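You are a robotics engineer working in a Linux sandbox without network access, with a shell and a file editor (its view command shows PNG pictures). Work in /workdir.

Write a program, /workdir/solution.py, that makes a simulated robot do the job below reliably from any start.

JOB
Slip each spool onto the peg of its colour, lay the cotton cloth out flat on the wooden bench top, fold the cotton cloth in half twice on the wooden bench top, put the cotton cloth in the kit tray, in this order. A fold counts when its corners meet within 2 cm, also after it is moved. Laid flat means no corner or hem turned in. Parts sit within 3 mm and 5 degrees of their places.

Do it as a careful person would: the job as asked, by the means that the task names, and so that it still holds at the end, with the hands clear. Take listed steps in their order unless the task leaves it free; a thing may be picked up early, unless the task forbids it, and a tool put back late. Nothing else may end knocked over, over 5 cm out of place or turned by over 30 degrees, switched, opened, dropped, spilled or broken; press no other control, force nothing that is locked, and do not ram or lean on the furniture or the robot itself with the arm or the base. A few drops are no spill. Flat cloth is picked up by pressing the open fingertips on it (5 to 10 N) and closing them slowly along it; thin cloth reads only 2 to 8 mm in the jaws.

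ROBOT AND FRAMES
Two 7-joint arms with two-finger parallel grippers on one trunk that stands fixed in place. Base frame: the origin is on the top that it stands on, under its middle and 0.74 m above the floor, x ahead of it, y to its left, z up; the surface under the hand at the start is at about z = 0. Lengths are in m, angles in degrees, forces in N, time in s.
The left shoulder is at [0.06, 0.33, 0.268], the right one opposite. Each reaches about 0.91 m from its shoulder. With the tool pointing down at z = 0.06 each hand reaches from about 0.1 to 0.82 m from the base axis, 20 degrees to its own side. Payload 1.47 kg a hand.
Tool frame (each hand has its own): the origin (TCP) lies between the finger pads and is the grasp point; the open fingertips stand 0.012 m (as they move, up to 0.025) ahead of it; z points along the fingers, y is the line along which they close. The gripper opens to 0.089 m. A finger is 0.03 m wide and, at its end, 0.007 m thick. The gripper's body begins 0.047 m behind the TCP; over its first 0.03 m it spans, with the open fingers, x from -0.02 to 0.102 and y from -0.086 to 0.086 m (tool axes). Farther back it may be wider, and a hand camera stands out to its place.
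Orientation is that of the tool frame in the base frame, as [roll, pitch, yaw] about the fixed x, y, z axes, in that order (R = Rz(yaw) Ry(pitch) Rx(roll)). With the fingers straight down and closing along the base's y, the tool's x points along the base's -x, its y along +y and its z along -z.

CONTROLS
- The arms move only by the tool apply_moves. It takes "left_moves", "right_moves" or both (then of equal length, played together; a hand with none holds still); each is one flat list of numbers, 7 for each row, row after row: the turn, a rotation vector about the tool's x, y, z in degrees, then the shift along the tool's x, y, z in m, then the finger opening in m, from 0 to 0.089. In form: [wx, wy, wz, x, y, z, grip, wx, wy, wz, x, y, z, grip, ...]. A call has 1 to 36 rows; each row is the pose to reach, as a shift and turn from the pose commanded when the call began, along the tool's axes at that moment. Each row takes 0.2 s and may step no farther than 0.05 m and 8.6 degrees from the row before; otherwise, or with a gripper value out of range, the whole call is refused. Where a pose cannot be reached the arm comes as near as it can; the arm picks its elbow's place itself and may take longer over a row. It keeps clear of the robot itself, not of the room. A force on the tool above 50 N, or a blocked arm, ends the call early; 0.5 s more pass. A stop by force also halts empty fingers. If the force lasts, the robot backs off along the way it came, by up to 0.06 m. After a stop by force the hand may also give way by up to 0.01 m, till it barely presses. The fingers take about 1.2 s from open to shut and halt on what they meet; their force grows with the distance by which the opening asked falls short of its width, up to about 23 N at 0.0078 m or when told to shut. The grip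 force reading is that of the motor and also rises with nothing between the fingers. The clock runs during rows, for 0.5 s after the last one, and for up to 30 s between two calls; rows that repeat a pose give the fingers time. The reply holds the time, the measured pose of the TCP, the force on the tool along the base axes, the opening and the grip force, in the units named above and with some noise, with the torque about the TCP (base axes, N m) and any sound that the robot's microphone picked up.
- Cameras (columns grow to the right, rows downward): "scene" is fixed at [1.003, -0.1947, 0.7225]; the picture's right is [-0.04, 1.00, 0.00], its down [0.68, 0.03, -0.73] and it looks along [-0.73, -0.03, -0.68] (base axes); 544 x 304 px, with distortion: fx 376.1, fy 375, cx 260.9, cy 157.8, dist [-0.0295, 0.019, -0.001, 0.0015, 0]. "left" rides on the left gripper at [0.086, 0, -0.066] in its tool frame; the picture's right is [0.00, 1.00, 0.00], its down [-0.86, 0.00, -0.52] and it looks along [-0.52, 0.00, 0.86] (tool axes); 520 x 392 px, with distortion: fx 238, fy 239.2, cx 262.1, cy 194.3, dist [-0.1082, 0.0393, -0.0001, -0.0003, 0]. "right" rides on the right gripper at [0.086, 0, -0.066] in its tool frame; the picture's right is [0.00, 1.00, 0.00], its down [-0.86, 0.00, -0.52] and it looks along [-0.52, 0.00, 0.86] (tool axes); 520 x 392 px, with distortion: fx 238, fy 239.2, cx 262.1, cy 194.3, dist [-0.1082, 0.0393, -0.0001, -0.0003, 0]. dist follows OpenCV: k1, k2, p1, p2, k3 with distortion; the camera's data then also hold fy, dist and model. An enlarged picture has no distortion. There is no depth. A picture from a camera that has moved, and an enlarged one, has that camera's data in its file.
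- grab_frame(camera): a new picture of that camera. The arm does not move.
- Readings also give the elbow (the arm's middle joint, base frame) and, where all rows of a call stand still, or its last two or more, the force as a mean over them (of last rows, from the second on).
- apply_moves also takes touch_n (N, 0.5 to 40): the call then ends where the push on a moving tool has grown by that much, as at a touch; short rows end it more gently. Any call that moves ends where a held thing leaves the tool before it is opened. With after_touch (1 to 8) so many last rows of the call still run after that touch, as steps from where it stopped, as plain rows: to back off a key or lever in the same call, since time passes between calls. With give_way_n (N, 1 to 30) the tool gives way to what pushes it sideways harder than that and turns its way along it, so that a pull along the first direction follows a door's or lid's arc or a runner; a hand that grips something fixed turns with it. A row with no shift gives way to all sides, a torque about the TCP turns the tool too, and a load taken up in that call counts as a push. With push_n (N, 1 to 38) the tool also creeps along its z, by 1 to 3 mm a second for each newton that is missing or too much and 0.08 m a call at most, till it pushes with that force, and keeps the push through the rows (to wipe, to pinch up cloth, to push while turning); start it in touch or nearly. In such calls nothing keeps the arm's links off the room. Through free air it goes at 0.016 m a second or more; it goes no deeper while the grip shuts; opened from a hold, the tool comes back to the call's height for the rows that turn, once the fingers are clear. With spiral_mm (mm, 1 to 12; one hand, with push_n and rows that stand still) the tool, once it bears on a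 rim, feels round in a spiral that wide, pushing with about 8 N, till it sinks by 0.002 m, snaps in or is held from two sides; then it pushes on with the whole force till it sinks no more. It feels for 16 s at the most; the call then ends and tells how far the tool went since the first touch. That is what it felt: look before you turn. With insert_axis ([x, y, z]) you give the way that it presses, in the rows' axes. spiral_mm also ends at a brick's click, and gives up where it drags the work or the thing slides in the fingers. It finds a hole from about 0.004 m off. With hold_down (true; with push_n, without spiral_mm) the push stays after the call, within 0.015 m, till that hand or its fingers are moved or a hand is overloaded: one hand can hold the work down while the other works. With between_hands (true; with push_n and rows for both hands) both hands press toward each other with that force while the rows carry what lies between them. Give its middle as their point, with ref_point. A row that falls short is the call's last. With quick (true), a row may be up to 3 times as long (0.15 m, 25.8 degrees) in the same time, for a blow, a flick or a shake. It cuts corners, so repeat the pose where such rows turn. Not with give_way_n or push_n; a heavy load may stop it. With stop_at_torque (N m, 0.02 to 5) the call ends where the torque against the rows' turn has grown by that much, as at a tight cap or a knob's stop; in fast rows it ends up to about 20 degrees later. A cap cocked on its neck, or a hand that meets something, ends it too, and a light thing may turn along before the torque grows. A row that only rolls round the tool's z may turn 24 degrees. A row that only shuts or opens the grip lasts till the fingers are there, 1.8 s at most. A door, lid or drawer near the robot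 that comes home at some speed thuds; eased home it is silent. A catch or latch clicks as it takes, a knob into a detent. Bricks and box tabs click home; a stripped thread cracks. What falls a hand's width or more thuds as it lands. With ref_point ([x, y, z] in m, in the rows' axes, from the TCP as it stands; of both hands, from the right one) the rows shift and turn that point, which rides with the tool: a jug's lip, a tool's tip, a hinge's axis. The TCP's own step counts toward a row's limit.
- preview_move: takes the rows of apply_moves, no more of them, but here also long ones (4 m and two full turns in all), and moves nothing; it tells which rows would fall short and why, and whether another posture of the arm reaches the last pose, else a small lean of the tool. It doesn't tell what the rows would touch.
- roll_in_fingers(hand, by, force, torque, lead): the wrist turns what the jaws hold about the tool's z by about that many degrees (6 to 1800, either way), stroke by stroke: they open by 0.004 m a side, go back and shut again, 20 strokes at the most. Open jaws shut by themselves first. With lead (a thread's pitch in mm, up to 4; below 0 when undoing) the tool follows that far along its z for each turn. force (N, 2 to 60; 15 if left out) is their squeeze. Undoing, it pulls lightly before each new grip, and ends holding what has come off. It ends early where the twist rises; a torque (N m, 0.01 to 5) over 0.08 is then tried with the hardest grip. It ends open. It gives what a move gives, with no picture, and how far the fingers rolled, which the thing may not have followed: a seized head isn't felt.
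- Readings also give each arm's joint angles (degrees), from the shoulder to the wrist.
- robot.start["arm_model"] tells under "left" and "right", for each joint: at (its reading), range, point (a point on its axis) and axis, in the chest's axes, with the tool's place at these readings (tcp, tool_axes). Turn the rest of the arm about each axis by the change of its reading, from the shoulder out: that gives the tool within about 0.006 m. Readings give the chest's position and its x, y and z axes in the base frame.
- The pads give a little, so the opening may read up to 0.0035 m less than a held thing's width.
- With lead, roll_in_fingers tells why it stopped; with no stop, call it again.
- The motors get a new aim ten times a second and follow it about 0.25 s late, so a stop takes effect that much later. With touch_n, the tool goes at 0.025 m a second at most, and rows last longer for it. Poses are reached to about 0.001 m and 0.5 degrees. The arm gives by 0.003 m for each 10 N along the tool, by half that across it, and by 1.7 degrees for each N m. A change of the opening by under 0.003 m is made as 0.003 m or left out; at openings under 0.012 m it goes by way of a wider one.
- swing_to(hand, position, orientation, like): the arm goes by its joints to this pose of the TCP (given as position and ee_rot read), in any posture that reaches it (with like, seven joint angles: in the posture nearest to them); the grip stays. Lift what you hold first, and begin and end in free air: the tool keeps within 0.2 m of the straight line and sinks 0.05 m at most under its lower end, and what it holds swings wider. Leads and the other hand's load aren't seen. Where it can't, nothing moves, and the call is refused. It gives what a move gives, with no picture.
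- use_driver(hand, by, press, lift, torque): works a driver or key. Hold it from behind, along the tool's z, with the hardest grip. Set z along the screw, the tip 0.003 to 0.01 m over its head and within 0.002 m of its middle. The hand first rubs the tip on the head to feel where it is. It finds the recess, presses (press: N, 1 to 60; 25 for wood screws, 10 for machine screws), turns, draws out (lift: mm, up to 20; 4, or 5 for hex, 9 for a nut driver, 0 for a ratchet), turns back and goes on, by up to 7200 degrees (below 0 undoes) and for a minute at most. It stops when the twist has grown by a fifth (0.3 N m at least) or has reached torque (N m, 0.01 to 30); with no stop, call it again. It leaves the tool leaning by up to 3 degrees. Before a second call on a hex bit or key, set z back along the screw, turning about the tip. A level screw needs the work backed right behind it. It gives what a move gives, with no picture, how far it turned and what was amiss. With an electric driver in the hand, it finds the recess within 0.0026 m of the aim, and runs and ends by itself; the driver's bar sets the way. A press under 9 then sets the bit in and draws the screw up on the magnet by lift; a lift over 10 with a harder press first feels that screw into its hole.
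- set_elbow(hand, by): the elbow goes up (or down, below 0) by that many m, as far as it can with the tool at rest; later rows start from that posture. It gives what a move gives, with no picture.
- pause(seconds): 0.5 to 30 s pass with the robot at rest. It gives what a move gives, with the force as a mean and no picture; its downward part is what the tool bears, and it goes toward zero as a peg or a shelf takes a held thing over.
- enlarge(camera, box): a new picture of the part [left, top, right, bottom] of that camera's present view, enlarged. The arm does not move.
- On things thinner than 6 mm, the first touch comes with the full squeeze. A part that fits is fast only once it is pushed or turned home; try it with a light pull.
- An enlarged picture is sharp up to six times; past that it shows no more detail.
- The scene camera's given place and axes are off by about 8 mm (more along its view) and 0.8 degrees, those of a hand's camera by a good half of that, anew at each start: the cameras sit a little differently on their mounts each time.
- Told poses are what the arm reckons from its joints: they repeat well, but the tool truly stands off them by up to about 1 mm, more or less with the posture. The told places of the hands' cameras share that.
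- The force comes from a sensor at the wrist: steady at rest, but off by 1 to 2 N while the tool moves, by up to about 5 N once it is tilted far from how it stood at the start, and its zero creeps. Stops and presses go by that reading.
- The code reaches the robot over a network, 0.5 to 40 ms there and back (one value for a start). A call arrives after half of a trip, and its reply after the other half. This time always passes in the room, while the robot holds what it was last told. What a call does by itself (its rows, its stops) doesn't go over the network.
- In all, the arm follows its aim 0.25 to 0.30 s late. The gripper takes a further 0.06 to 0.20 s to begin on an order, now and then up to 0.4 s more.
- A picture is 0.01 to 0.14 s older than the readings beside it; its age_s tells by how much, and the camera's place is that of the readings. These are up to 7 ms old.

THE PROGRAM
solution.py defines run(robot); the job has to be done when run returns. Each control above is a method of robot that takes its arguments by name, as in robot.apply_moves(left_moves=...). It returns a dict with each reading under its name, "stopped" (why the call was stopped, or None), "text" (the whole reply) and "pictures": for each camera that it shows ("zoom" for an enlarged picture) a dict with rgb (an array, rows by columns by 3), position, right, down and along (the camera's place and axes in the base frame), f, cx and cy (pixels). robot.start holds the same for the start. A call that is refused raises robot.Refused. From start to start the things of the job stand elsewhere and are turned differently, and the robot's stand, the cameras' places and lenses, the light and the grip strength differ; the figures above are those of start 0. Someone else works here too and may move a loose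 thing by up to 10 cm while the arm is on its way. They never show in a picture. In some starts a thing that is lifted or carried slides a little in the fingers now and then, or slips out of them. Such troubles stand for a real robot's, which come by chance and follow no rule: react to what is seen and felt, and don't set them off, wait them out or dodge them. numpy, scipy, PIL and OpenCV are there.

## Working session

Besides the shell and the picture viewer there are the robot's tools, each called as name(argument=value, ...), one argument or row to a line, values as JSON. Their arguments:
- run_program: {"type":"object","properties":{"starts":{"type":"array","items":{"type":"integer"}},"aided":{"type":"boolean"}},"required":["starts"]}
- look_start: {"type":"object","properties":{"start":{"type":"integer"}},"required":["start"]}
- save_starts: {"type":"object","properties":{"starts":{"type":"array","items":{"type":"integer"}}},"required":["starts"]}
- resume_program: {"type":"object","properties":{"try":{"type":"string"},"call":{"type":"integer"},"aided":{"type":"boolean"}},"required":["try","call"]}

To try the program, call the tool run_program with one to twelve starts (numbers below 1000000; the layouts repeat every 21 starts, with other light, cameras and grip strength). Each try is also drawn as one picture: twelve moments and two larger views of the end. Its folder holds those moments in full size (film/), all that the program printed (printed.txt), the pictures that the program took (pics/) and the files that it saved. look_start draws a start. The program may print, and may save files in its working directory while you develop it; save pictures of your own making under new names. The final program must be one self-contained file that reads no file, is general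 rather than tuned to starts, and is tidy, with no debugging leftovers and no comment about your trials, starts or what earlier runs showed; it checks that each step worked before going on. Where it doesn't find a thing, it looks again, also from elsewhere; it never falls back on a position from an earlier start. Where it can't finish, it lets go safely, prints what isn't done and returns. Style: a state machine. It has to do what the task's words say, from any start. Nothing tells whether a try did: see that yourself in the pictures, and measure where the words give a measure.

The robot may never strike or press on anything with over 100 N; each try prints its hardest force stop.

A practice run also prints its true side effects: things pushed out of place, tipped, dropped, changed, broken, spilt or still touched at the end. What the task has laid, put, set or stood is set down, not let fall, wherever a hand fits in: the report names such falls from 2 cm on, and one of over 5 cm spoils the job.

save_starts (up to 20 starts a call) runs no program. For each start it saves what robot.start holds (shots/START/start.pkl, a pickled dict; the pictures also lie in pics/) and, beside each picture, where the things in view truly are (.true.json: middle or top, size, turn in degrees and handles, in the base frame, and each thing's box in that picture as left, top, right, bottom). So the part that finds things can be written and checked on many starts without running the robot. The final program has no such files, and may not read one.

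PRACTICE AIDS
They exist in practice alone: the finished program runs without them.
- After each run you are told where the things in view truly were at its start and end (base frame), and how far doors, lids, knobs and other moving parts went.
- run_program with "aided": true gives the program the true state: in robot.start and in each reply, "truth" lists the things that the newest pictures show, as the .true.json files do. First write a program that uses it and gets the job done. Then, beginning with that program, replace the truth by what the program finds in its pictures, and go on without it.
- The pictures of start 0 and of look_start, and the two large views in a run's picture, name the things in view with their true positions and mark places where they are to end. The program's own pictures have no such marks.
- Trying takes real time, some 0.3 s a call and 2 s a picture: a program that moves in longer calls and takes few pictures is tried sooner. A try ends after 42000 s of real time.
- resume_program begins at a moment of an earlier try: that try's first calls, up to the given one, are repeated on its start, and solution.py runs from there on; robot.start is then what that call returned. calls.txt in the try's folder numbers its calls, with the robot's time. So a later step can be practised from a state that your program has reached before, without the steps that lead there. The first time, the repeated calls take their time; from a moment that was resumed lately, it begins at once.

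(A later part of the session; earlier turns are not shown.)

```bash
cd /workdir; cat src/d_outline.py; cat src/g_cloth.py
```

```text
# ---------------------------------------------------------------- finding the cloth

BLUE = (-0.35, 0.62)
SIZE = 0.355

Corner = collections.namedtuple('Corner', 'place index inward onward clean')
Corner.__doc__ = """A point of the outline, with the directions of the outline before and after it, both leading away from it."""


def fit_line(points):
    """A point and a direction; strays count little."""
    line = cv2.fitLine((points * 1000).astype(np.float32), cv2.DIST_FAIR, 1.0, 0.01, 0.01).ravel().astype(float)
    return line[2:] / 1000, line[:2] * np.sign(line[:2] @ (points[-1] - points[0]) + 1e-12)


def crossing(first, second):
    (a, u), (b, v) = first, second
    return a + u * ((b - a) @ perp(v)) / (u @ perp(v))


def cloth_mask(chart, view):
    """Where blue cloth and its white stripes are, and where the picture shows nothing of the bench.

    Glaring wood looks white too, so what is overexposed or wider than a stripe counts as cloth only where other cloth lies around it.
    """
    rgb, inside = view.sample(chart.points, 0.003)
    rgb = blur(rgb, 0.6)
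    red, blue = np.moveaxis(tint(rgb), -1, 0)
    dyed = opened((blue - red > 0.68) & (red < -0.15) & (blue > 0.35), 1)
    black = opened((rgb[..., 2] < 0.45) & ~dyed, 0.004 / chart.step)
    near = cv2.dilate(dyed.astype(np.uint8), disc(0.014 / chart.step)) > 0
    overexposed = rgb * view.wood > 246
    glare = overexposed[..., 0] | opened((blue - red > 0.2) & (rgb[..., 1] > 1.1) & ~dyed, 0.008 / chart.step)
    mask = near & ~black & ((blue - red > 0.3) & (red < -0.08) & (blue > 0.1) | overexposed[..., 2])
    mask &= closed(opened(mask & ~glare, 1), 0.018 / chart.step)
    return rgb, opened(mask, 1).astype(np.uint8), ~inside | black


class Cloth:
    """The cloth as seen from above: its outline (anticlockwise, a point each millimetre) and the run of its stripes."""

    def __init__(self, view, centre, half):
        self.view, self.chart = view, Chart(centre, half, max(0.001, half / 350))
        rgb, mask, hidden = cloth_mask(self.chart, view)
        contours = cv2.findContours(mask, cv2.RETR_EXTERNAL, cv2.CHAIN_APPROX_NONE)[0]
        contour = max(contours, key=cv2.contourArea, default=np.zeros((1, 1, 2), np.int32))
        self.area = cv2.contourArea(contour) * self.chart.step ** 2
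        if self.area < 0.004:
            raise Trouble('the cloth is not in view')
        self.mask = cv2.drawContours(np.zeros_like(mask), [contour], -1, 1, -1)
        self.centre = self.chart.points[self.mask > 0].mean(0)
        line = ndimage.gaussian_filter1d(self.chart.place(contour[::-1, 0]), 1.2, axis=0, mode='wrap')
        run = np.r_[0, np.cumsum(np.linalg.norm(np.diff(line, axis=0), axis=1))]
        self.outline = np.array([np.interp(np.arange(0, run[-1], 0.001), run, axis) for axis in line.T]).T
        hidden = cv2.dilate(np.pad(hidden[1:-1, 1:-1], 1, constant_values=True).astype(np.uint8), disc(4))
        self.cut = self.chart.read(hidden, self.outline) > 0
        self.white = blur(np.log(rgb[..., 0] / rgb[..., 2]), 0.8)
        down, right = np.gradient(self.white)
        core = cv2.erode(self.mask, disc(0.0055 / self.chart.step))
        self.flow = np.array([down ** 2 - right ** 2, -2 * down * right, down ** 2 + right ** 2]) * core

    def along(self, first, last):
        return self.outline[np.arange(first, last, np.sign(last - first)) % len(self.outline)]

    def inner(self, inset):
        """The points of the cloth that are this far within its outline."""
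        return self.chart.points[cv2.erode(self.mask, disc(inset / self.chart.step)) > 0]

    def stripes(self, centre, radius):
        """The direction of the stripes near this place, and how well they agree on it (0 to 1)."""
        near = cv2.circle(np.zeros_like(self.mask), np.round(self.chart.pixel(centre)).astype(int), int(radius / self.chart.step), 1, -1)
        flow = self.flow[:, near > 0].sum(1)
        return towards(bearing(flow) / 2), np.hypot(*flow[:2]) / (flow[2] + 1e-9)

    def corners(self):
        """The points where the outline turns. A clean one is square, with straight edges and stripes along one of them."""
        before, after = (np.roll(self.outline, k, axis=0) - self.outline for k in (20, -20))
        angle = np.degrees(np.arctan2(after[:, 0] * before[:, 1] - after[:, 1] * before[:, 0], np.sum(after * before, axis=1))) % 360
        found = []
        for i in np.flatnonzero((angle < 140) & (angle == ndimage.minimum_filter1d(angle, 31, mode='wrap'))):
            if self.cut[np.arange(i - 25, i + 25) % len(self.cut)].any():
                continue
            arms = [self.along(i + 5 * way, i + 42 * way) for way in (-1, 1)]
            lines = [fit_line(arm) for arm in arms]
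            (_, inward), (_, onward) = lines
            crooked = max(np.std((arm - point) @ perp(way)) for arm, (point, way) in zip(arms, lines))
            run, even = self.stripes(self.outline[i] + 0.022 * (inward + onward), 0.02)
            askew = min(abs(run @ inward), abs(run @ onward))
            clean = even * np.exp(-(inward @ onward / 0.35) ** 2 - (crooked / 0.002) ** 2 - (askew / 0.35) ** 2)
            place = crossing(*lines) if clean > 0.4 else self.outline[i]
            found.append(Corner(place, i, inward, onward, float(clean)))
        return found

    def hems(self):
        """Pairs of corners that may end one hem, as (worth, first, second). Stripes meet a hem squarely or run along it."""
        count = len(self.outline)
        tangent = np.roll(self.outline, -5, axis=0) - np.roll(self.outline, 5, axis=0)
        doubled = 2 * np.arctan2(tangent[:, 1], tangent[:, 0])
        flow = [self.chart.read(blur(part, 0.005 / self.chart.step), self.outline) for part in self.flow]
        square = -(flow[0] * np.cos(doubled) + flow[1] * np.sin(doubled)) / (flow[2] + 1e-9)
        found, whole = [], SIZE * 1000
        for a, b in itertools.permutations(self.corners(), 2):
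            arc = np.arange(a.index, a.index + (b.index - a.index) % count) % count
            if dist(a.place, b.place) > 0.11:
                across = np.sum(square[arc]) / whole
                length = 0.6 * np.exp(-((len(arc) - whole) / 30) ** 2) - 0.6 * max(len(arc) - 380, 0) / 100
                found.append((a.clean + b.clean + max(1.3 * across, -across) + length, a, b))
        return found

    def frame(self):
        """The four straight edges nearest to the outline: their crossings (anticlockwise), and how far the outline falls short of each."""
        box = cv2.boxPoints(cv2.minAreaRect((self.outline * 1000).astype(np.float32))) / 1000
        nearest = sorted(np.linalg.norm(self.outline - corner, axis=1).argmin() for corner in box)
        lines = []
        for first, last in zip(nearest, nearest[1:] + [nearest[0] + len(self.outline)]):
            if last - first < 40:
                return None
            lines.append(fit_line(self.along(first + 10, last - 10)))
        if any(abs(lines[k - 1][1] @ lines[k][1]) > 0.5 for k in range(4)):
            return None
        corners = np.array([crossing(lines[k - 1], lines[k]) for k in range(4)])
        return corners, np.array([np.linalg.norm(self.outline - corner, axis=1).min() for corner in corners])

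    def flawed_hems(self):
        """The hems of a nearly flat cloth, as (worth, first, second): the more of their corners is missing, the more they are worth."""
        places, gaps = self.frame() or ([], [])
        corners = []
        for k, (place, gap) in enumerate(zip(places, gaps)):
            inward, onward = unit(places[k - 1] - place), unit(places[k - 3] - place)
            corners.append(Corner(place + 0.6 * gap * unit(inward + onward), k, inward, onward, 1.0))
        return [(60 * (gaps[k - 1] + gaps[k]), corners[k - 1], corners[k]) for k in range(len(corners))]

    def rectangle(self, short, long, fault, droop=0.0):
        """The corners (anticlockwise), if the outline keeps within `fault` of a rectangle whose sides lie in these ranges.

        An end that droops may make the sides look shorter.
        """
        frame = self.frame()
        if frame is None or self.cut.any():
            return None
        corners, gaps = frame
        sides = np.roll(corners, 1, axis=0) - corners
        lengths = np.sort(np.linalg.norm(sides, axis=1))
        fits = short[0] - droop <= lengths[0] and lengths[1] <= short[1] and long[0] - droop <= lengths[2] and lengths[3] <= long[1]
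        astray = np.min([np.abs((self.outline - corner) @ perp(unit(side))) for corner, side in zip(corners, sides)], axis=0)
        return corners if fits and max(gaps.max(), astray.max()) <= fault else None


def hanging_depths(view, left, right):
    """How far down the cloth hangs at each of a row of places between these two fingertips."""
    places, step = np.linspace(left[:2], right[:2], 100), 0.003
    heights = np.arange(left[2], 0.0, -step)
    rgb = blur(view.sample(np.broadcast_to(places, (len(heights), *places.shape)), heights[:, None])[0], 1)
    red, green, blue = np.moveaxis(rgb * view.wood, -1, 0)
    dyed = closed((blue > 1.12 * red) & (blue > 1.06 * green) | (blue > 0.95 * red) & (rgb[..., 1] < 0.8), 7)
    blobs = ndimage.label(dyed)[0]
    cloth = dyed & (blobs == np.bincount(blobs.ravel(), dyed.ravel()).argmax())
    return (cloth * (left[2] + step - heights[:, None])).max(0)


def rear_edge(view, near):
    """The x of the cloth's rear edge, a little to the left of this corner."""
    chart = Chart(near + [0.008, 0.02], [0.022, 0.012], 0.001)
    rgb = view.sample(chart.points, 0.0)[0]
    covered = (rgb[..., 2] > 1.5 * rgb[..., 0]).mean(0) > 0.4
    return chart.points[0, covered.argmax(), 0] if covered.any() else near[0]


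# ---------------------------------------------------------------- laying the cloth flat

Grip = collections.namedtuple('Grip', 'cost way state')
Spot = collections.namedtuple('Spot', 'place outward deeper jaws')
Spot.__doc__ = """Where to pinch, the heading from there out over the hem, the shift for a second try, and the opening of the fingers."""


def middle_of(pair):
    return (pair['left'] + pair['right']) / 2


def abreast(middle, heading, span, z, yaws, **more):
    """Waypoints for both hands, `span` apart along `heading` (from right to left); yaws count from that heading."""
    return {h: dict(p=[*(middle + SIDE[h] * towards(heading) * span / 2), z], yaw=heading + yaws[h], **more) for h in HANDS}


def in_turn(*steps):
    return {hand: [step[hand] for step in steps] for hand in steps[0]}


def both(*ways):
    return {hand: list(ways) for hand in HANDS}


class Fingers:
    """Pinching cloth up from the bench, sliding it along under pressed fingertips, and letting go of it."""
    JAWS = 0.05
    ONE_LAYER = 0.0014
    GLIDE = 0.028

    def __init__(self, rig, place):
        self.rig, self.place = rig, place

    def grips(self, hand, spot, closing, jaws=JAWS, skews=(0,)):
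        """The ways to stand the open fingers on this spot, closing along this heading, each with its cost and the arm's state."""
        found, azimuth = [], self.rig.arm[hand].azimuth(spot)
        for side, skew, lean in itertools.product((90, -90), skews, (0, 12, -12, 24, -24)):
            yaw = closing + side + skew
            way = dict(tip=[*(spot + 0.008 * np.sign(lean) * towards(yaw)), 0.008], yaw=yaw, lean=lean * towards(yaw), grip=jaws)
            pose = self.rig.pose_at(hand, way)
            q = self.rig.posture(hand, pose)
            if q is not None:
                found.append(Grip(abs(lean) / 12 + abs(skew) / 12 + abs(wrap(yaw - azimuth - 180)) / 200, way, (pose, q)))
        return found

    def stances(self, grips):
        """The safe ways to use one of these grips for each hand at once, the cheapest for each set of yaws."""
        rig, found = self.rig, set()
        for picks in sorted(itertools.product(*grips.values()), key=lambda picks: sum(grip.cost for grip in picks)):
            ways = {hand: grip.way for hand, grip in zip(grips, picks)}
            yaws = tuple(way['yaw'] for way in ways.values())
            if yaws not in found and rig.gap_in({hand: grip.state for hand, grip in zip(grips, picks)}) > -0.003:
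                state = rig.stance(self.hover(ways))
                if state and rig.can(self.descent(ways), state=state):
                    found.add(yaws)
                    yield ways

    @staticmethod
    def hover(ways):
        return {hand: at_height(way, 0.075, ease=True) for hand, way in ways.items()}

    @staticmethod
    def descent(ways):
        return {hand: [at_height(way, way['tip'][2] + 0.014), way] for hand, way in ways.items()}

    def pinch(self, ways, deeper):
        """From above these waypoints, pinches the cloth up. A hand that stays empty tries again, shifted by `deeper`."""
        rig = self.rig
        for _ in range(3):
            rig.go(self.descent(ways))
            rig.move({h: [dict(rows=5), dict(grip=0.0)] for h in ways}, push_n=7)
            if any(rig.width(h) > 0.018 for h in ways):
                rig.move({h: [dict(rows=2, grip=rig.width(h) * (rig.width(h) > 0.018)), dict(grip=0.0)] for h in ways}, push_n=7)
            rig.move({h: dict(by=[0, 0, 0.014], grip=0.0, rows=2) for h in ways})
            ways = {h: dict(way, tip=np.add(way['tip'], [*deeper[h], 0]), grip=way['grip'] + 0.006)
                    for h, way in ways.items() if rig.width(h) < self.ONE_LAYER}
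            if not ways:
                return
            rig.move({h: [dict(grip=way['grip']), at_height(way, 0.03)] for h, way in ways.items()})
        raise Trouble('the fingers did not get hold of the cloth')

    def carry(self, ways):
        self.rig.go(ways)
        if any(map(self.rig.empty, ways)):
            raise Trouble('the cloth slipped out of the fingers')

    def slide(self, ways, paths, glides=None):
        """Presses the fingertips on the cloth at these waypoints and takes it along the paths. Returns whether they could.

        Glides are made first, just above the cloth.
        """
        rig, hover = self.rig, self.hover(ways)
        descent = {hand: own + (glides[hand] if glides else []) for hand, own in self.descent(ways).items()}
        paths = {hand: [dict(rows=2), *path, dict(rows=2)] for hand, path in paths.items()}
        off = {hand: [dict(by=[0, 0, 0.02]), dict(z=0.11, ease=True)] for hand in ways}
        stages = descent, paths, off
        if not (rig.reach(hover, *stages) if len(ways) == 2 else self.place.alone(*hover.popitem(), *stages)):
            return False
        rig.go(descent)
        rig.go(paths, push_n=self.press(ways, 5))
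        rig.go(off)
        return True

    def press(self, hands, force):
        """Lets the fingertips sink till they bear on the cloth with this force. Returns what the wrists then read, whose zero creeps."""
        rig = self.rig
        zeros = {hand: np.clip(rig.borne(hand), -2, 2) for hand in hands}
        reading = force + float(np.mean(list(zeros.values())))
< truncated lines 279-289 >
...GLIDE, 0.01), (pull, 0.003)))
        alone = ({h: grip.way} for h in out for grip in sorted(grips[h], key=lambda grip: grip.cost))
        return any(self.slide({h: dict(way, by=[*(-(self.GLIDE + pull) * out[h]), 0]) for h, way in ways.items()}, paths, glides)
                   for ways in (self.stances(grips) if len(out) == 2 else alone))

    def let_go(self, home):
        """Lowers whatever cloth is still held onto the bench, opens the fingers and lifts the hands off."""
        rig = self.rig
        shut = [hand for hand in HANDS if rig.grip[hand] < 0.004]

        def attempt(*choices, **options):
            for ways in choices:
                with contextlib.suppress(Trouble):
                    return rig.move({hand: ways for hand in shut}, **options)

        if shut:
            middle = np.mean([rig.position(hand) for hand in shut], axis=0)
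            if middle[2] > 0.12:
                attempt(*([dict(by=[*(share * (home - middle[:2])), 0], ease=True), dict(z=0.08, ease=True)] for share in (1, 0.5, 0)))
            attempt(dict(z=0.036, step=0.005, ease=True), touch_n=5)
            rig.set_jaws(shut, 0.02)
            for hand in shut:
                with contextlib.suppress(Trouble):
                    rig.move({hand: dict(by=-0.04 * rig.axes(hand)[:, 2])})
        rig.rise(HANDS, 0.12)


class Spreading:
    """Hangs the cloth from the corners of a hem and draws it onto the bench till that hem is past the front edge.

    Let go there, the hem falls open by its own weight; then the cloth is slid back onto the bench.
    """
    TAUT = 0.327
    BEYOND = 0.023
    DEPTH = SIZE + 0.014
    THIN = 0.04

    def __init__(self, rig, place, fingers):
        self.rig, self.place, self.fingers = rig, place, fingers
        self.laid = self.drawn = False
        self.area, self.stale = 0.0, 0
        self.dice = np.random.default_rng(0)

    def lanes(self):
        return self.place.lanes(self.DEPTH, SIZE / 2)

    def home(self):
        return np.array([self.rig.front - self.DEPTH / 2, self.lanes()[0]])

    def expect_layers(self):
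        """After a fold that failed, the corners of the outline are several layers thick, so a fresh grip comes first."""
        self.area, self.stale = SIZE ** 2, 4

    @staticmethod
    def spot(corner, first):
        """The spot for the first or the second corner of a hem."""
        bisector, turn = bearing(corner.inward + corner.onward), 45 if first else -45
        inset = 0.014 if corner.clean > 0.4 else 0.022
        return Spot(corner.place + inset * towards(bisector - turn) + (Fingers.JAWS / 2 + 0.005) * towards(bisector + turn),
                    bisector + turn + 180, 0.005 * towards(bisector), Fingers.JAWS)

    def top_layer(self, cloth):
        """Two spots some way apart within the outline, for light pinches that take only what lies on top."""
        inner = cloth.inner(0.022)
        axis = np.linalg.eigh(np.cov(cloth.outline.T))[1][:, 1]
        for turn in (0, 40, -40) if len(inner) else ():
            along, aside = towards(bearing(axis) + turn), self.dice.uniform(-0.06, 0.06)
            places = [inner[np.linalg.norm(inner - cloth.centre - aside * perp(along) - k * along, axis=1).argmin()] for k in (-0.115, 0.115)]
            yield [Spot(place, bearing(along) - 90, 0.004 * unit(cloth.centre - place), self.THIN) for place in places]

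    def choices(self, cloth):
        """Pairs of spots to hang the cloth from, as (worth, first, second), the best first.

        A nearly flat cloth is taken by its worst corners. The longer it has not opened up, the more a fresh grip is worth.
        """
        def sideways(a, b):
            forward, sideward = perp(unit(a.place - b.place))
            return 0.3 * self.laid * (abs(sideward) - max(forward, 0))

        nearly = cloth.area > (0.85 if self.stale else 0.96) * SIZE ** 2
        hems = nearly and cloth.flawed_hems() or cloth.hems()
        pairs = [(worth + sideways(a, b), self.spot(a, True), self.spot(b, False)) for worth, a, b in hems]
        if self.stale and not nearly:
            pairs += [(1 + 0.6 * self.stale, *spots) for spots in self.top_layer(cloth)]
        return sorted((pair for pair in pairs if max(spot.place[0] for spot in pair[1:]) < self.rig.front - 0.005), key=lambda pair: -pair[0])

    def spread(self, cloth, skip):
        """Lays the cloth by the likeliest pair of spots; if both hands cannot get at it, draws one corner nearer."""
        self.stale = 0 if cloth.area > self.area + 0.01 else self.stale + 1
        self.area = cloth.area
        pairs = self.choices(cloth)
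        for worth, a, b in pairs[skip:7]:
            if self.drawn or self.laid or skip or worth > pairs[0][0] - 0.25:
                if dist(a.place, b.place) > 0.15 and any(self.lay_by(*share) for share in self.shares(a, b)):
                    self.stale = -1 if a.jaws == self.THIN else self.stale
                    return
        home, pulls = self.home(), []
        for _, a, b in sorted(cloth.hems(), key=lambda hem: -hem[0])[:1]:
            ends = self.shares(a, b)[0][1]
            for hand in sorted(HANDS, key=lambda h: -self.awkward(h, ends[h].place)):
                pulls.append((ends[hand], ends[hand] is a, home + [-0.02, 0.14 * SIDE[hand]]))
        pulls += [(corner, True, home) for corner in sorted(cloth.corners(), key=lambda corner: -corner.clean)]
        pulls.sort(key=lambda pull: unit(pull[2] - pull[0].place) @ unit(pull[0].place - cloth.centre) < -0.1)
        if not any(self.draw(*pull) for pull in pulls if pull[0].place[0] < self.rig.front):
            raise Trouble('no corner of the cloth is in reach')

    def awkward(self, hand, place):
        return self.place.strain(hand, place, 0.26, 0.6) + self.place.strain(OTHER[hand], place, 0.28, np.inf)

    @staticmethod
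    def shares(a, b):
        """The ways to share out the ends of a hem between the hands, each with the heading that the hem then faces."""
        leftwards = unit(b.place - a.place)[1]
        ways = [(leftwards + 0.35, 0, dict(left=b, right=a)), (-leftwards - 0.35, 180, dict(left=a, right=b))]
        return [way[1:] for way in sorted(ways, key=lambda way: -way[0]) if way[0] > -0.95]

    def hoist(self, ways, middle, span, yaws):
        """From these pinches up into the hang, turning the line between the hands on the way."""
        tips = {h: np.array(ways[h]['tip'][:2]) for h in HANDS}
        heading = 90 + wrap(bearing(tips['left'] - tips['right']) - 90)
        first, last = np.array([*middle_of(tips), heading, dist(*tips.values())]), np.array([*middle, 90, span])
        steps = [{h: dict(z=0.1, grip=0.0, ease=True) for h in HANDS}]
        for share in np.linspace(0, 1, 3 + int(abs(heading - 90) / 40))[1:]:
            x, y, turned, apart = first + share * (last - first)
            own = {h: yaws[h] - (1 - share) * wrap(yaws[h] + heading - ways[h]['yaw']) for h in HANDS}
            steps.append(abreast(np.array([x, y]), turned, apart, 0.1 + 0.275 * share ** 0.6, own, lean=(0, 0), ease=True))
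        return in_turn(*steps)

    def lay_by(self, facing, spots):
        """Lays the cloth by these two spots. Returns whether the hands could get at them.

        Only a cloth that hangs wide and long from a hem is let go past the edge: a bunched one could pull itself off the bench.
        """
        rig, fingers = self.rig, self.fingers
        span = np.clip(dist(spots['left'].place, spots['right'].place) - 0.008, 0.155, 0.29)
        grips = {h: fingers.grips(h, spot.place, spot.outward, spot.jaws, (0, 25, -25)) for h, spot in spots.items()}
        stretch = {'left': dict(by=[0, 0.345 - span, 0], ease=True)}
        off = both(dict(grip=0.03, rows=3), dict(by=[0.012, 0, 0.035], step=0.015), dict(z=0.11, ease=True))
        for ways, lane in ((ways, lane) for ways in itertools.islice(fingers.stances(grips), 14) for lane in self.lanes()[:7:3]):
            yaws = {h: ways[h]['yaw'] + facing - spots[h].outward - 90 for h in HANDS}
            hang = self.hoist(ways, [rig.front - 0.27, lane + (span - self.TAUT) / 2], span, yaws)
            stages = fingers.descent(ways), hang, stretch, self.lay_path(lane, yaws, self.TAUT, self.BEYOND), off
            if rig.reach(fingers.hover(ways), *stages):
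                break
        else:
            return False
        fingers.pinch(ways, {h: spot.deeper for h, spot in spots.items()})
        fingers.carry(hang)
        for force in (1.2, 2.5):
            if span < 0.3:
                rig.move({'left': dict(by=[0, 0.345 - span, 0], ease=True)}, touch_n=force)
                span = dist(rig.position('left'), rig.position('right'))
        depths = self.depths(span, yaws)
        ample = span * np.median(depths) > 0.65 * SIZE ** 2 or span > 0.32 and self.area > 0.8 * SIZE ** 2
        ends = (self.BEYOND, -0.07) if ample and spots['left'].jaws != self.THIN else (-0.07, -0.12)
        paths = [self.lay_path(lane, yaws, span - 0.003, beyond, lean, depths.max(), nearest)
                 for beyond in ends for nearest in np.linspace(rig.front - self.DEPTH, 0.285, 4) for lean in (22, 10)]
        fingers.carry(next((path for path in paths if rig.can(path, off)), paths[0]))
        rig.move(off)
        self.place.cloth_at, self.laid, self.drawn = np.array([rig.front - 0.15, lane]), True, False
        return True

    def depths(self, span, yaws):
        """How far down the held cloth hangs, from hand to hand. If the fixed camera sees it edge on, it is first turned towards that camera."""
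        def turned(angle):
            centre = middle[:2] + [span / 2 * abs(towards(angle)[1]), 0]
            return abreast(centre, 90 + angle, span - 0.004, 0.375, yaws, lean=(0, 0), step=0.02, ease=True)

        rig, view = self.rig, self.place.eyes.scene()
        middle = middle_of({h: rig.position(h) for h in HANDS})
        aside = bearing(view.position - middle)
        for angle in np.copysign((40, 30, 20), aside) if 60 < abs(aside) < 125 else ():
            if rig.can(turned(angle), turned(0)):
                self.fingers.carry(in_turn(turned(angle), dict.fromkeys(HANDS, dict(rows=8))))
                view = self.place.eyes.scene()
                break
        return hanging_depths(view, *(rig.position(h) + fingertips(rig.pose(h)) for h in HANDS))

    def lay_path(self, lane, yaws, span, beyond, lean=22, depth=SIZE, nearest=0.285):
        """From the hang down onto the bench, till the fingertips are this far beyond its front edge.

        The lowest hem touches down as far back as it can, so that it trails and is not buried under the rest.
        """
        def at(x, z, lean, **more):
            return abreast(np.array([x, lane]), 90, span, z, yaws, lean=(lean, 0), ease=True, **more)

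        end = self.rig.front + beyond - 0.009
        start, top = max(end - 0.345, nearest), np.clip(depth + 0.04, 0.2, 0.365)
        return in_turn(at(start, top, 0, step=0.025), at(start, top, 0, rows=6), at(start + 0.02, top - 0.03, 0, step=0.02),
                       at(start + 0.07, top - 0.06, 0, step=0.025), at(end - 0.03, 0.075, lean, step=0.035), at(end, 0.032, lean, step=0.015))

    def draw(self, corner, first, target):
        """Draws a corner towards the target with one hand."""
        rig, fingers = self.rig, self.fingers
        inward = unit(corner.inward + corner.onward)
        spots = [self.spot(corner, first)[:2], self.spot(corner, not first)[:2], (corner.place + 0.03 * inward, bearing(inward) + 90)]
        t = unit(target - corner.place)
        end = corner.place + t * np.clip(0.6 * dist(target, corner.place), 0.1, 0.28)
        turn = np.clip(wrap(bearing(t) - bearing(-inward)), -50, 50)
        options = [(grip.cost + 0.5 * rank, hand, grip.way) for rank, spot in enumerate(spots) for hand in HANDS for grip in fingers.grips(hand, *spot)]
        for (_, hand, way), share in itertools.product(sorted(options, key=lambda option: option[0]), (1, 0)):
            yaw = way['yaw'] + share * turn
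            path = {hand: [dict(z=0.07, grip=0.0, step=0.02, ease=True),
                           dict(p=[*(end - 0.04 * t), 0.07], yaw=yaw, lean=(0, 0), step=0.025, ease=True),
                           dict(p=[*end, 0.031], step=0.02, ease=True)]}
            if self.place.alone(hand, fingers.hover({hand: way})[hand], fingers.descent({hand: way}), path):
                fingers.pinch({hand: way}, {hand: 0.005 * inward})
                rig.go(path)
                rig.move({hand: [dict(grip=0.025, rows=2), dict(z=0.11, ease=True)]})
                self.place.cloth_at, self.laid, self.drawn = (self.place.cloth_at + end) / 2, False, True
                return True
        return False

    def hauls(self, cloth):
        """How far each of the rear corners has to go back for the whole cloth to fit on the bench."""
        ahead = np.array([cloth.outline[np.argmax(cloth.outline @ [-1, SIDE[h]]), 0] for h in HANDS]) - self.rig.front + self.DEPTH
        return dict(zip(HANDS, ahead if np.ptp(ahead) < 0.04 else [ahead.mean()] * 2))

    def haul(self, cloth):
        """Slides a cloth that hangs over the front edge back onto the bench, by its rear corners."""
        rig, shifts = self.rig, self.hauls(cloth)
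        extra = max(0.015 - min(shifts.values()), 0)
        for inset, turn in itertools.product((0.025, 0.045), (0, 60, -60)):
            inner, ways, paths = cloth.inner(inset), {}, {}
            for h in HANDS if len(inner) else ():
                spot, by = inner[np.argmax(inner @ [-1, SIDE[h]])], [-shifts[h] - extra, 0.002 * SIDE[h]]
                yaw = rig.arm[h].azimuth(spot) + 180 + SIDE[h] * turn
                leans = [rig.arm[h].ease(np.array([*place, 0.03, yaw, 0, 0, 0]), 21)[4:6] for place in (spot, spot + by)]
                ways[h] = dict(tip=[*spot, 0.008], yaw=yaw, lean=max(leans, key=np.linalg.norm), grip=0.012)
                paths[h] = [dict(by=[*by, 0], step=0.008)]
            if ways and any(self.fingers.slide({h: ways[h] for h in hands}, {h: paths[h] for h in hands})
                            for hands in [HANDS] + [[h] for h in HANDS] * (inset > 0.03 and turn < 0)):
                self.place.cloth_at = self.place.cloth_at - [sum(shifts.values()) / 4, 0]
                return
        raise Trouble('the rear of the cloth is out of reach')

    def smooth(self, corners, singly):
        """Strokes the curl out of the corners, if possible two at a time. Those of the shorter diagonal are drawn apart, to square the cloth."""
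        long, short = sorted((corners[::2], corners[1::2]), key=lambda ends: -dist(*ends))
        for ends, pull in ((long, 0.0), (short, min(0.7 * (dist(*long) - dist(*short)) + 0.002, 0.012))):
            ends = sorted(ends, key=lambda corner: -corner[1])
            if singly or not self.fingers.stroke(dict(zip(HANDS, ends)), corners.mean(0), pull):
                for corner in ends:
                    any(self.fingers.stroke({hand: corner}, corners.mean(0)) for hand in HANDS[::-1])
```

```bash
cd /workdir; cat src/h_folds.py; cat /tmp/reg.py
```

```text
# ---------------------------------------------------------------- folding and stowing

def ends_of(corners):
    """The rear and the front corners of a rectangle, each as a dict by hand."""
    pairs = min((np.roll(corners, k, axis=0) for k in range(4)), key=lambda c: unit(c[0] + c[1] - c[2] - c[3])[0]).reshape(2, 2, 2)
    return [dict(zip(('right', 'left'), sorted(pair, key=lambda corner: corner[1]))) for pair in pairs]


def sideways(tips, z, heading=90, tilt=52, roll=0, toe=0, **more):
    """Waypoints for tilted hands that point at each other, `heading` running from the right one to the left one.

    Without roll, one finger of each lies above the other, and the cameras are on the side where the held cloth trails.
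    Tilt and toe may be given for each hand.
    """
    ways = {}
    for h, tilt, toe in zip(HANDS, np.broadcast_to(tilt, 2), np.broadcast_to(toe, 2)):
        yaw, lean = heading - 90 - SIDE[h] * (roll + toe), tilt * towards(heading - 90 - SIDE[h] * (90 + toe))
        ways[h] = dict(p=[*tips[h], z] - finger_reach(0) * tool_axes(yaw, *lean)[:, 2], yaw=yaw, lean=lean, **more)
    return ways


def held(span, setting, **more):
    """Waypoints for hands that hold an edge of the cloth between them: its middle, its heading, the roll, two tilts and two toes."""
    x, y, z, heading, roll, *angles = setting
    tips = {h: [x, y] + SIDE[h] * towards(heading) * span / 2 for h in HANDS}
    return sideways(tips, z, heading, angles[:2], roll, angles[2:], grip=0.0, **more)


class Brink:
    """Layers of cloth stay in register if they are clamped by their faces, so their end is slid out over the bench's front edge."""
    FINGER_LINE = 0.021
    DEEP = 0.022
    TOE = 6
    JAWS, JAMMED = 0.08, 0.006

    def __init__(self, rig, place, fingers):
        self.rig, self.place, self.fingers = rig, place, fingers
        self.sides = dict.fromkeys(HANDS, 0.0)

    def stick_out(self, corner):
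        return corner[0] - self.rig.front

    @staticmethod
    def wanted(length):
        """How far a cloth folded to this length is to stick out. Of four layers, the shortest ends further back than of two."""
        return 0.025 if length > 0.75 * SIZE else 0.028

    def ends(self, corners, length):
        """The rear and front corners of a cloth of about this length. Those that droop over the edge are placed as if they did not."""
        rear, front = ends_of(corners)
        for h in HANDS:
            seen = dist(front[h], rear[h])
            if self.stick_out(front[h]) < 0.003:
                self.sides[h] = seen
            known = self.sides[h] if abs(self.sides[h] - length) < 0.02 else length + 0.002
            front[h] = rear[h] + unit(front[h] - rear[h]) * max(seen, known)
        return rear, front

    def ready(self, rear, front, tries):
        """Whether both corners stick out far enough, and not too far. An end that stays slanted is accepted after a few tries."""
        errors = [self.stick_out(front[h]) - self.wanted(dist(front[h], rear[h])) for h in HANDS]
        return min(errors) > -0.005 - 0.001 * tries and max(errors) < 0.007 + 0.005 * tries

    def ideal(self, lane, length):
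        """The rear and front corners of a cloth folded to this length, with its end sticking out."""
        x = self.rig.front + self.wanted(length)
        return [{h: np.array([x - back, lane + SIDE[h] * SIZE / 4]) for h in HANDS} for back in (length, 0)]

    def bring(self, rear, front):
        """Slides the folded cloth till its front end sticks out evenly."""
        end, length = middle_of(front), dist(middle_of(front), middle_of(rear))
        run = unit(end - middle_of(rear) + length * perp(unit(front['right'] - front['left'])))
        out, inset = self.stick_out(end), max(0.065, self.stick_out(end) + 0.035)
        spot = end - inset * run
        slant = abs((front['left'] - front['right']) @ run)
        shift = self.wanted(length) + max(slant / 2 - 0.003, 0) - out + inset * (run[0] - 1)
        for hand, yaw in itertools.product(HANDS[::-1], (180, 90, 270)):
            way = dict(tip=[*spot, 0.012], yaw=yaw + bearing(run), lean=(0, 0), grip=OPEN)
            if self.fingers.slide({hand: way}, {hand: [dict(by=[shift, 0, 0], yaw=yaw, step=0.006, rows=4)]}):
                self.place.cloth_at = self.place.cloth_at + [shift, 0]
                return
        raise Trouble('the end of the cloth is out of reach')

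    def tips(self, front):
        return {h: np.array([self.rig.front + self.FINGER_LINE, front[h][1] - SIDE[h] * self.DEEP]) for h in HANDS}

    def stages(self, front):
        """The waypoints for clamping these corners: hover, slip the fingers over them, shut.

        As far as the reach allows, the fingers go in deep at first, and the lower ones sweep outwards as they rise, to unbend a corner that droops.
        """
        def at(out, aside, z, grip=self.JAWS, optional=False, **more):
            shifts = {h: np.array([out, SIDE[h] * aside]) * (spare[h] if optional else 1) for h in HANDS}
            return sideways({h: tips[h] + shifts[h] for h in HANDS}, z, toe=self.TOE, grip=grip, **more)

        tips = self.tips(front)
        spare = {h: max(1 - self.place.strain(h, tips[h], 0, 0.775) / 0.023, 0) for h in HANDS}
        enter = in_turn(at(0.015, 0.035, -0.01), at(0.003, 0.028, -0.01, step=0.01), at(0, -0.032, -0.01, optional=True, step=0.013))
        return at(0.025, 0.04, 0.073), enter, in_turn(at(0.009, 0, 0.003, 0.03, optional=True, rows=6), at(0, 0, 0.003, 0.0))

    def clamp(self, front, *stages):
        """Clamps these corners, if the stages can follow. Returns whether it did."""
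        rig = self.rig
        hover, enter, shut = self.stages(front)
        if not rig.reach(hover, enter, shut, *stages):
            return False
        try:
            rig.go(enter, touch_n=12)
            self.fingers.carry(shut)
            if max(map(rig.width, HANDS)) > self.JAMMED:
                raise Trouble('a corner is doubled up between the fingers')
        except Trouble:
            rig.move({h: [dict(grip=self.JAWS), enter[h][0], hover[h]] for h in HANDS})
            raise
        return True

    def allows(self, front, *stages):
        hover, *more = self.stages(front)
        state = self.rig.stance(hover)
        return bool(state and self.rig.can(*more, *stages, state=state))

    @staticmethod
    def release(heading, out, up):
        """Opens the fingers and draws the lower ones out from under the cloth."""
        return {h: [dict(grip=0.018), dict(by=[*(out * SIDE[h] * towards(heading)), up], step=0.01), dict(by=[0, 0, 0.065])] for h in HANDS}


class Folding:
    """The two folds."""
    DRAW_DOWN = [(0.235, 0.195, 0), (0.145, 0.168, 0), (0.085, 0.125, 3), (0.015, 0.048, 10), (0, 0.028, 10)]
    TURN_OVER = [(0.003, 0.012), (0.06, 0.024), (0.2, 0.065), (0.35, 0.114), (0.5, 0.162),
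                 (0.56, 0.162), (0.7, 0.117), (0.82, 0.079), (0.94, 0.04), (1, 0.0195)]
    SLUMP = 0.004

    def __init__(self, rig, place, fingers, brink):
        self.rig, self.place, self.fingers, self.brink = rig, place, fingers, brink

    def first(self, corners):
        """Pinches the cloth up along its middle line and draws the hanging halves onto the bench, to lie square to its front edge.

        If it can be done, the front half goes underneath: its corners curl downwards and so do not catch on the bench.
        """
        rig, fingers = self.rig, self.fingers
        middles = (corners + np.roll(corners, 1, axis=0)) / 2
        lines = sorted(((middles[k], middles[k - 2]) for k in range(4)), key=lambda ends: (ends[0] - ends[1]) @ [1, -2])
        lanes = list(itertools.islice(filter(self.workable, self.place.lanes(SIZE + 0.012, SIZE / 4 + 0.01)), 3))
        off = both(dict(grip=0.02), dict(by=[0, 0.035, 0.008], rows=3), dict(z=0.12, lean=(0, 0), ease=True))
        for left, right in lines[:3]:
            across, middle, span = unit(left - right), (left + right) / 2, dist(left, right) - 0.032
            heading = bearing(across) % 360
            stances = fingers.stances({h: fingers.grips(h, middle + SIDE[h] * across * span / 2, heading + 90, 0.045) for h in HANDS})
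            for slant, lane, ways in itertools.product((0, 25, 35), lanes, stances):
                centre = np.array([rig.front - 0.012 - SIZE / 2, lane])
                lift, lay = self.draw_down(middle, heading, span - 0.003, {h: ways[h]['yaw'] - heading for h in HANDS}, centre, slant)
                if rig.reach(fingers.hover(ways), fingers.descent(ways), lift, lay, off):
                    fingers.pinch(ways, {h: -0.004 * SIDE[h] * across for h in HANDS})
                    fingers.carry(lift)
                    fingers.carry(lay)
                    rig.move(off)
                    self.place.cloth_at = centre
                    return
        raise Trouble('there is no way to make the first fold')

    def draw_down(self, middle, heading, span, yaws, centre, slant):
        """One stage that lifts the middle line and turns it square to the front edge, and one that lays the halves down to the left.

        With a slant, the left hand keeps its wrist away from the right arm.
        """
        def at(to_go):
            return centre + [0, SIZE / 4 - 0.01 - to_go]

        start, top = at(self.DRAW_DOWN[0][0]), self.DRAW_DOWN[0][1] + 0.015
        lift = [abreast(middle + (start - middle) * share ** 2, heading + (180 - heading) * share, span, top, yaws, grip=0.0, step=0.028, ease=True)
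                for share in np.linspace(0, 1, 2 + int(abs(180 - heading) / 15))]
        lay = [abreast(at(to_go), 180, span, z, yaws, lean=(0, -lean), step=0.022, ease=True, rows=1 if k else 5)
               for k, (to_go, z, lean) in enumerate(self.DRAW_DOWN)]
        for step in lift[1:] + lay[:-2] if slant else ():
            step['left']['lean'] = 0, -slant
        return in_turn(*lift), in_turn(*lay)

    def workable(self, lane):
        """Whether the second fold can be made in this lane, even if the cloth lies a little off."""
        ends = (self.brink.ideal(lane + off, SIZE + 0.008) for off in (-0.012, 0.012))
        return all(any(self.brink.allows(front, *stages) for stages in self.turn_overs(rear, front)) for rear, front in ends)

    def turn_overs(self, rear, front):
        """Ways to turn the clamped end over onto the rear end and let go of it."""
        brink = self.brink
        first = brink.tips(front)
        last = {h: rear[h] + [brink.stick_out(front[h]) - brink.FINGER_LINE, -SIDE[h] * (brink.DEEP + 0.003)] for h in HANDS}
        for bulge, tilt in itertools.product((12, 0), (48, 42, 36)):
            path = [sideways({h: first[h] + k * (last[h] - first[h]) for h in HANDS}, z, tilt=52 + bulge * np.sin(np.pi * k) + (tilt - 52) * k,
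                             roll=180 * k, toe=brink.TOE * (1 - k), grip=0.0, step=0.018) for k, z in self.TURN_OVER]
            yield in_turn(*path), brink.release(90, 0.035, 0.013)

    def dragged(self, corner):
        """How far forward this corner of the lower half has been dragged, as the right hand sees it shortly before landing."""
        return np.clip(rear_edge(self.place.eyes.wide('right'), corner) - corner[0], 0.0, 0.022)

    def second(self, rear, front):
        for path, release in self.turn_overs(rear, front):
            if self.brink.clamp(front, path, release):
                self.fingers.carry({h: own[:-2] for h, own in path.items()})
                landings = [{h: [dict(way, by=[shift, 0, 0]) for way in own[-2:]] for h, own in path.items()}
                            for shift in (self.SLUMP + self.dragged(rear['right']), self.SLUMP, 0)]
                self.fingers.carry(next((landing for landing in landings if self.rig.can(landing, release)), landings[-1]))
                self.rig.move(release)
                self.place.cloth_at = middle_of(rear) + [SIZE / 4, 0]
                return
        raise Trouble('there is no way to make the second fold')


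class Stowing:
    """Turns the folded cloth so that its open end sticks out, clamps all layers there, and lays it in the tray."""
    LIFT = [(0.001, 0.012, 0, 52, Brink.TOE), (0.01, 0.024, 8, 52, Brink.TOE), (0.08, 0.11, 50, 58, 0), (0.15, 0.19, 90, 60, 0)]
    LAY = [(0.19, 0.24), (0.19, 0.18), (0.15, 0.135), (0.1, 0.1), (0.05, 0.065), (0.015, 0.04), (0, 0.025)]
    LAG = 13

    def __init__(self, rig, place, fingers, brink):
        self.rig, self.place, self.fingers, self.brink = rig, place, fingers, brink

    def workable(self, lane):
        """Whether the cloth can be taken to the tray from this lane, even if it lies a little off."""
        brink = self.brink
        fronts = (brink.ideal(lane + off, SIZE / 2)[1] for off in (-0.01, 0.01))
        return all(brink.allows(front) and any(brink.allows(front, *stages) for stages in self.journeys(front)) for front in fronts)

    def turn_round(self, rear, front):
        rig, centre = self.rig, (middle_of(rear) + middle_of(front)) / 2
        askew = bearing(middle_of(front) - middle_of(rear))
        for lane in filter(self.workable, self.place.lanes(SIZE / 2 + 0.012, SIZE / 4 + 0.01, centre[1])[:10]):
            pivot = np.array([rig.front - 0.155, self.place.lanes(0.29, 0.13, lane)[0]])
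            end = np.array([rig.front - SIZE / 4 - 0.005, lane])
            for hand, sense in itertools.product(HANDS[::-1], (1, -1)):
                yaw = 90 * round(rig.arm[hand].azimuth(pivot) / 90) + 180 - 90 * sense
                way = dict(tip=[*centre, 0.014], yaw=yaw + askew, lean=(0, 0), grip=OPEN)
                path = [dict(by=[*(pivot - centre), 0], yaw=yaw, step=0.009), *(dict(yaw=yaw + sense * (turn + self.LAG), rows=10) for turn in (55, 118, 180)),
                        dict(by=[*(end - pivot), 0], step=0.008)]
                if self.fingers.slide({hand: way}, {hand: path}):
                    self.place.cloth_at = end
                    return
        raise Trouble('there is no way to turn the folded cloth round')

    def layings(self, span):
        """Ways to lay the hanging cloth in the large compartment, as the first and the last setting of the hands.

        The squarest and most central come first; the later ones leave the right hand more room.
        """
        rig, tray, (run, height) = self.rig, self.place.tray, self.LAY[0]
        square = (bearing(tray.along) - 45) % 90 + 45
        headings = sorted((abs(askew) / 6 + abs(axis + askew - 90) / 30, axis + askew)
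                          for axis in (square - 90, square, square + 90) for askew in (0, 8, -8, 15, -15))
        bays = tray.bay + np.array([[0, 0], [0.016, -0.008], [-0.008, -0.018], [0.026, -0.016]])
        for bay, (_, heading), (roll, rolled) in itertools.product(bays, headings[:7], ((140, 180), (90, 0))):
            start, end = (bay + (SIZE / 4 - 0.008 - to_go) * towards(heading - 90 + rolled) for to_go in (run, 0))
            lasts = (np.array([*end, self.LAY[-1][1], heading, rolled, left, right, 0, 0]) for right in (24, 32, 42) for left in (46, 34))
            for last in itertools.islice((last for last in lasts if rig.stance(held(span, last), spare=0.004)), 4):
                left, right = last[5:7]
                firsts = (np.array([*start, height, heading, roll, *angles])
                          for angles in ((left, right, 0, 0), (left, 50, 0, 20), (left, 40, 0, -25), (left, 55, 0, -45), (60, 50, 30, 20)))
                for first in itertools.islice((first for first in firsts if rig.stance(held(span, first), spare=0.01)), 2):
                    yield first, last

    def journeys(self, front):
        """Ways to carry the clamped cloth to the tray, lay it down and let go of it."""
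        tips, (run, height) = self.brink.tips(front), self.LAY[0]
        (x, y), span = middle_of(tips), dist(*tips.values()) - 0.006
        lift = [[x - back, y, z, 90, roll, tilt, tilt, toe, toe] for back, z, roll, tilt, toe in self.LIFT]
        for first, last in self.layings(span):
            top = np.array([*lift[-1][:2], height, 90, first[4], 52, 52, 0, 0])
            over = [top + np.r_[[k] * 5, [min(2 * k, 1)] * 4] * (first - top) for k in np.linspace(0, 1, 5)]
            lay = [np.insert(np.delete(last + to_go / run * (first - last), 2), 2, z) for to_go, z in self.LAY]
            yield (in_turn(*(held(span, setting, step=0.021) for setting in lift + over)),
                   in_turn(*(held(span, setting, step=0.016, rows=1 if k else 6) for k, setting in enumerate(lay))),
                   self.brink.release(last[3], 0.027, 0.027))

    def stow(self, front):
        for journey, lay, release in self.journeys(front):
            if self.brink.clamp(front, journey, lay, release):
                self.fingers.carry(journey)
                self.place.cloth_at = self.place.tray.bay
                self.fingers.carry(lay)
                self.rig.move(release)
                return
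        raise Trouble('there is no way to carry the cloth to the tray')
import sys,glob,re,numpy as np
rows=[]
for run in sys.argv[1:]:
    for d in sorted(glob.glob(f'/workdir/runs/{run}_start*'),key=lambda d:int(d.split('start')[-1])):
        L=open(d+'/log.txt').read().splitlines(); seen=None; state=None; seq=[]
        for l in L:
            if l.startswith('STATE') and l.split()[1]!='inspect': state=l.split()[1]
            if l.startswith('SEEN'): seen=l
            if l.startswith('TRUE inspect'):
                C=np.array(eval(re.search(r'(\[\[.*\]\])',l).group(1)),float)
                m=re.search(r"'sides', (\[.*?\]), 'gaps', (\[.*?\])",seen)
                seq.append((state,l.split()[1][-1],C,sorted(eval(m.group(1))) if m else None,eval(m.group(2)) if m else None,seen.split('->')[1].strip(),int(l.split()[3])))
        f1=[i for i,s in enumerate(seq) if s[0]=='fold_once' and s[1]=='1']
        if not f1: continue
        i=f1[-1]; C=seq[i][2]; o=np.argsort(C[:,0]); rear,front=C[o[:2]],C[o[2:]]
        def pair(P): v=P[0]-P[1]; return v
        # order pairs so that the same half is first
        idx=o; a,b=idx[:2]; c=[k for k in idx[2:] if (k-a)%2==1][0]; e=[k for k in idx[2:] if k!=c][0]
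        dr=C[a]-C[b]; df=C[c]-C[e]
        if dr[0]+df[0]<0: dr,df=-dr,-df
        def mx(C): return round(max(np.linalg.norm(p-q) for p in C for q in C))
        def pr(C): 
            ds=sorted(np.linalg.norm(C[p]-C[q]) for p in range(4) for q in range(p)); return round(ds[1])
        rest=seq[i:]
        f2=[s for s in rest if s[0]=='fold_twice' and s[1]=='2']; last=rest[-1]
        lb=[s for s in rest if s[1]=='1'][-1]
        rows.append((mx(last[2]) if last[5]=='finish' else -1,f"{run}_{d.split('start')[1]:>3} c{seq[i][6]:<4} F1 {pr(C):2d} rear {dr[:2].astype(int).tolist()!s:10} front {df[:2].astype(int).tolist()!s:10} sides {seq[i][3]} gaps {seq[i][4]} | b {pr(lb[2]):2d} | F2 {mx(f2[-1][2]) if f2 else -1:2d} {f2[-1][3] if f2 else ''} {f2[-1][4] if f2 else ''} | end {mx(last[2]) if last[5]=='finish' else -1} {last[3]} {last[4]}"))
for k,r in sorted(rows,key=lambda r:r[0]): print(r)
print(len(rows))
```

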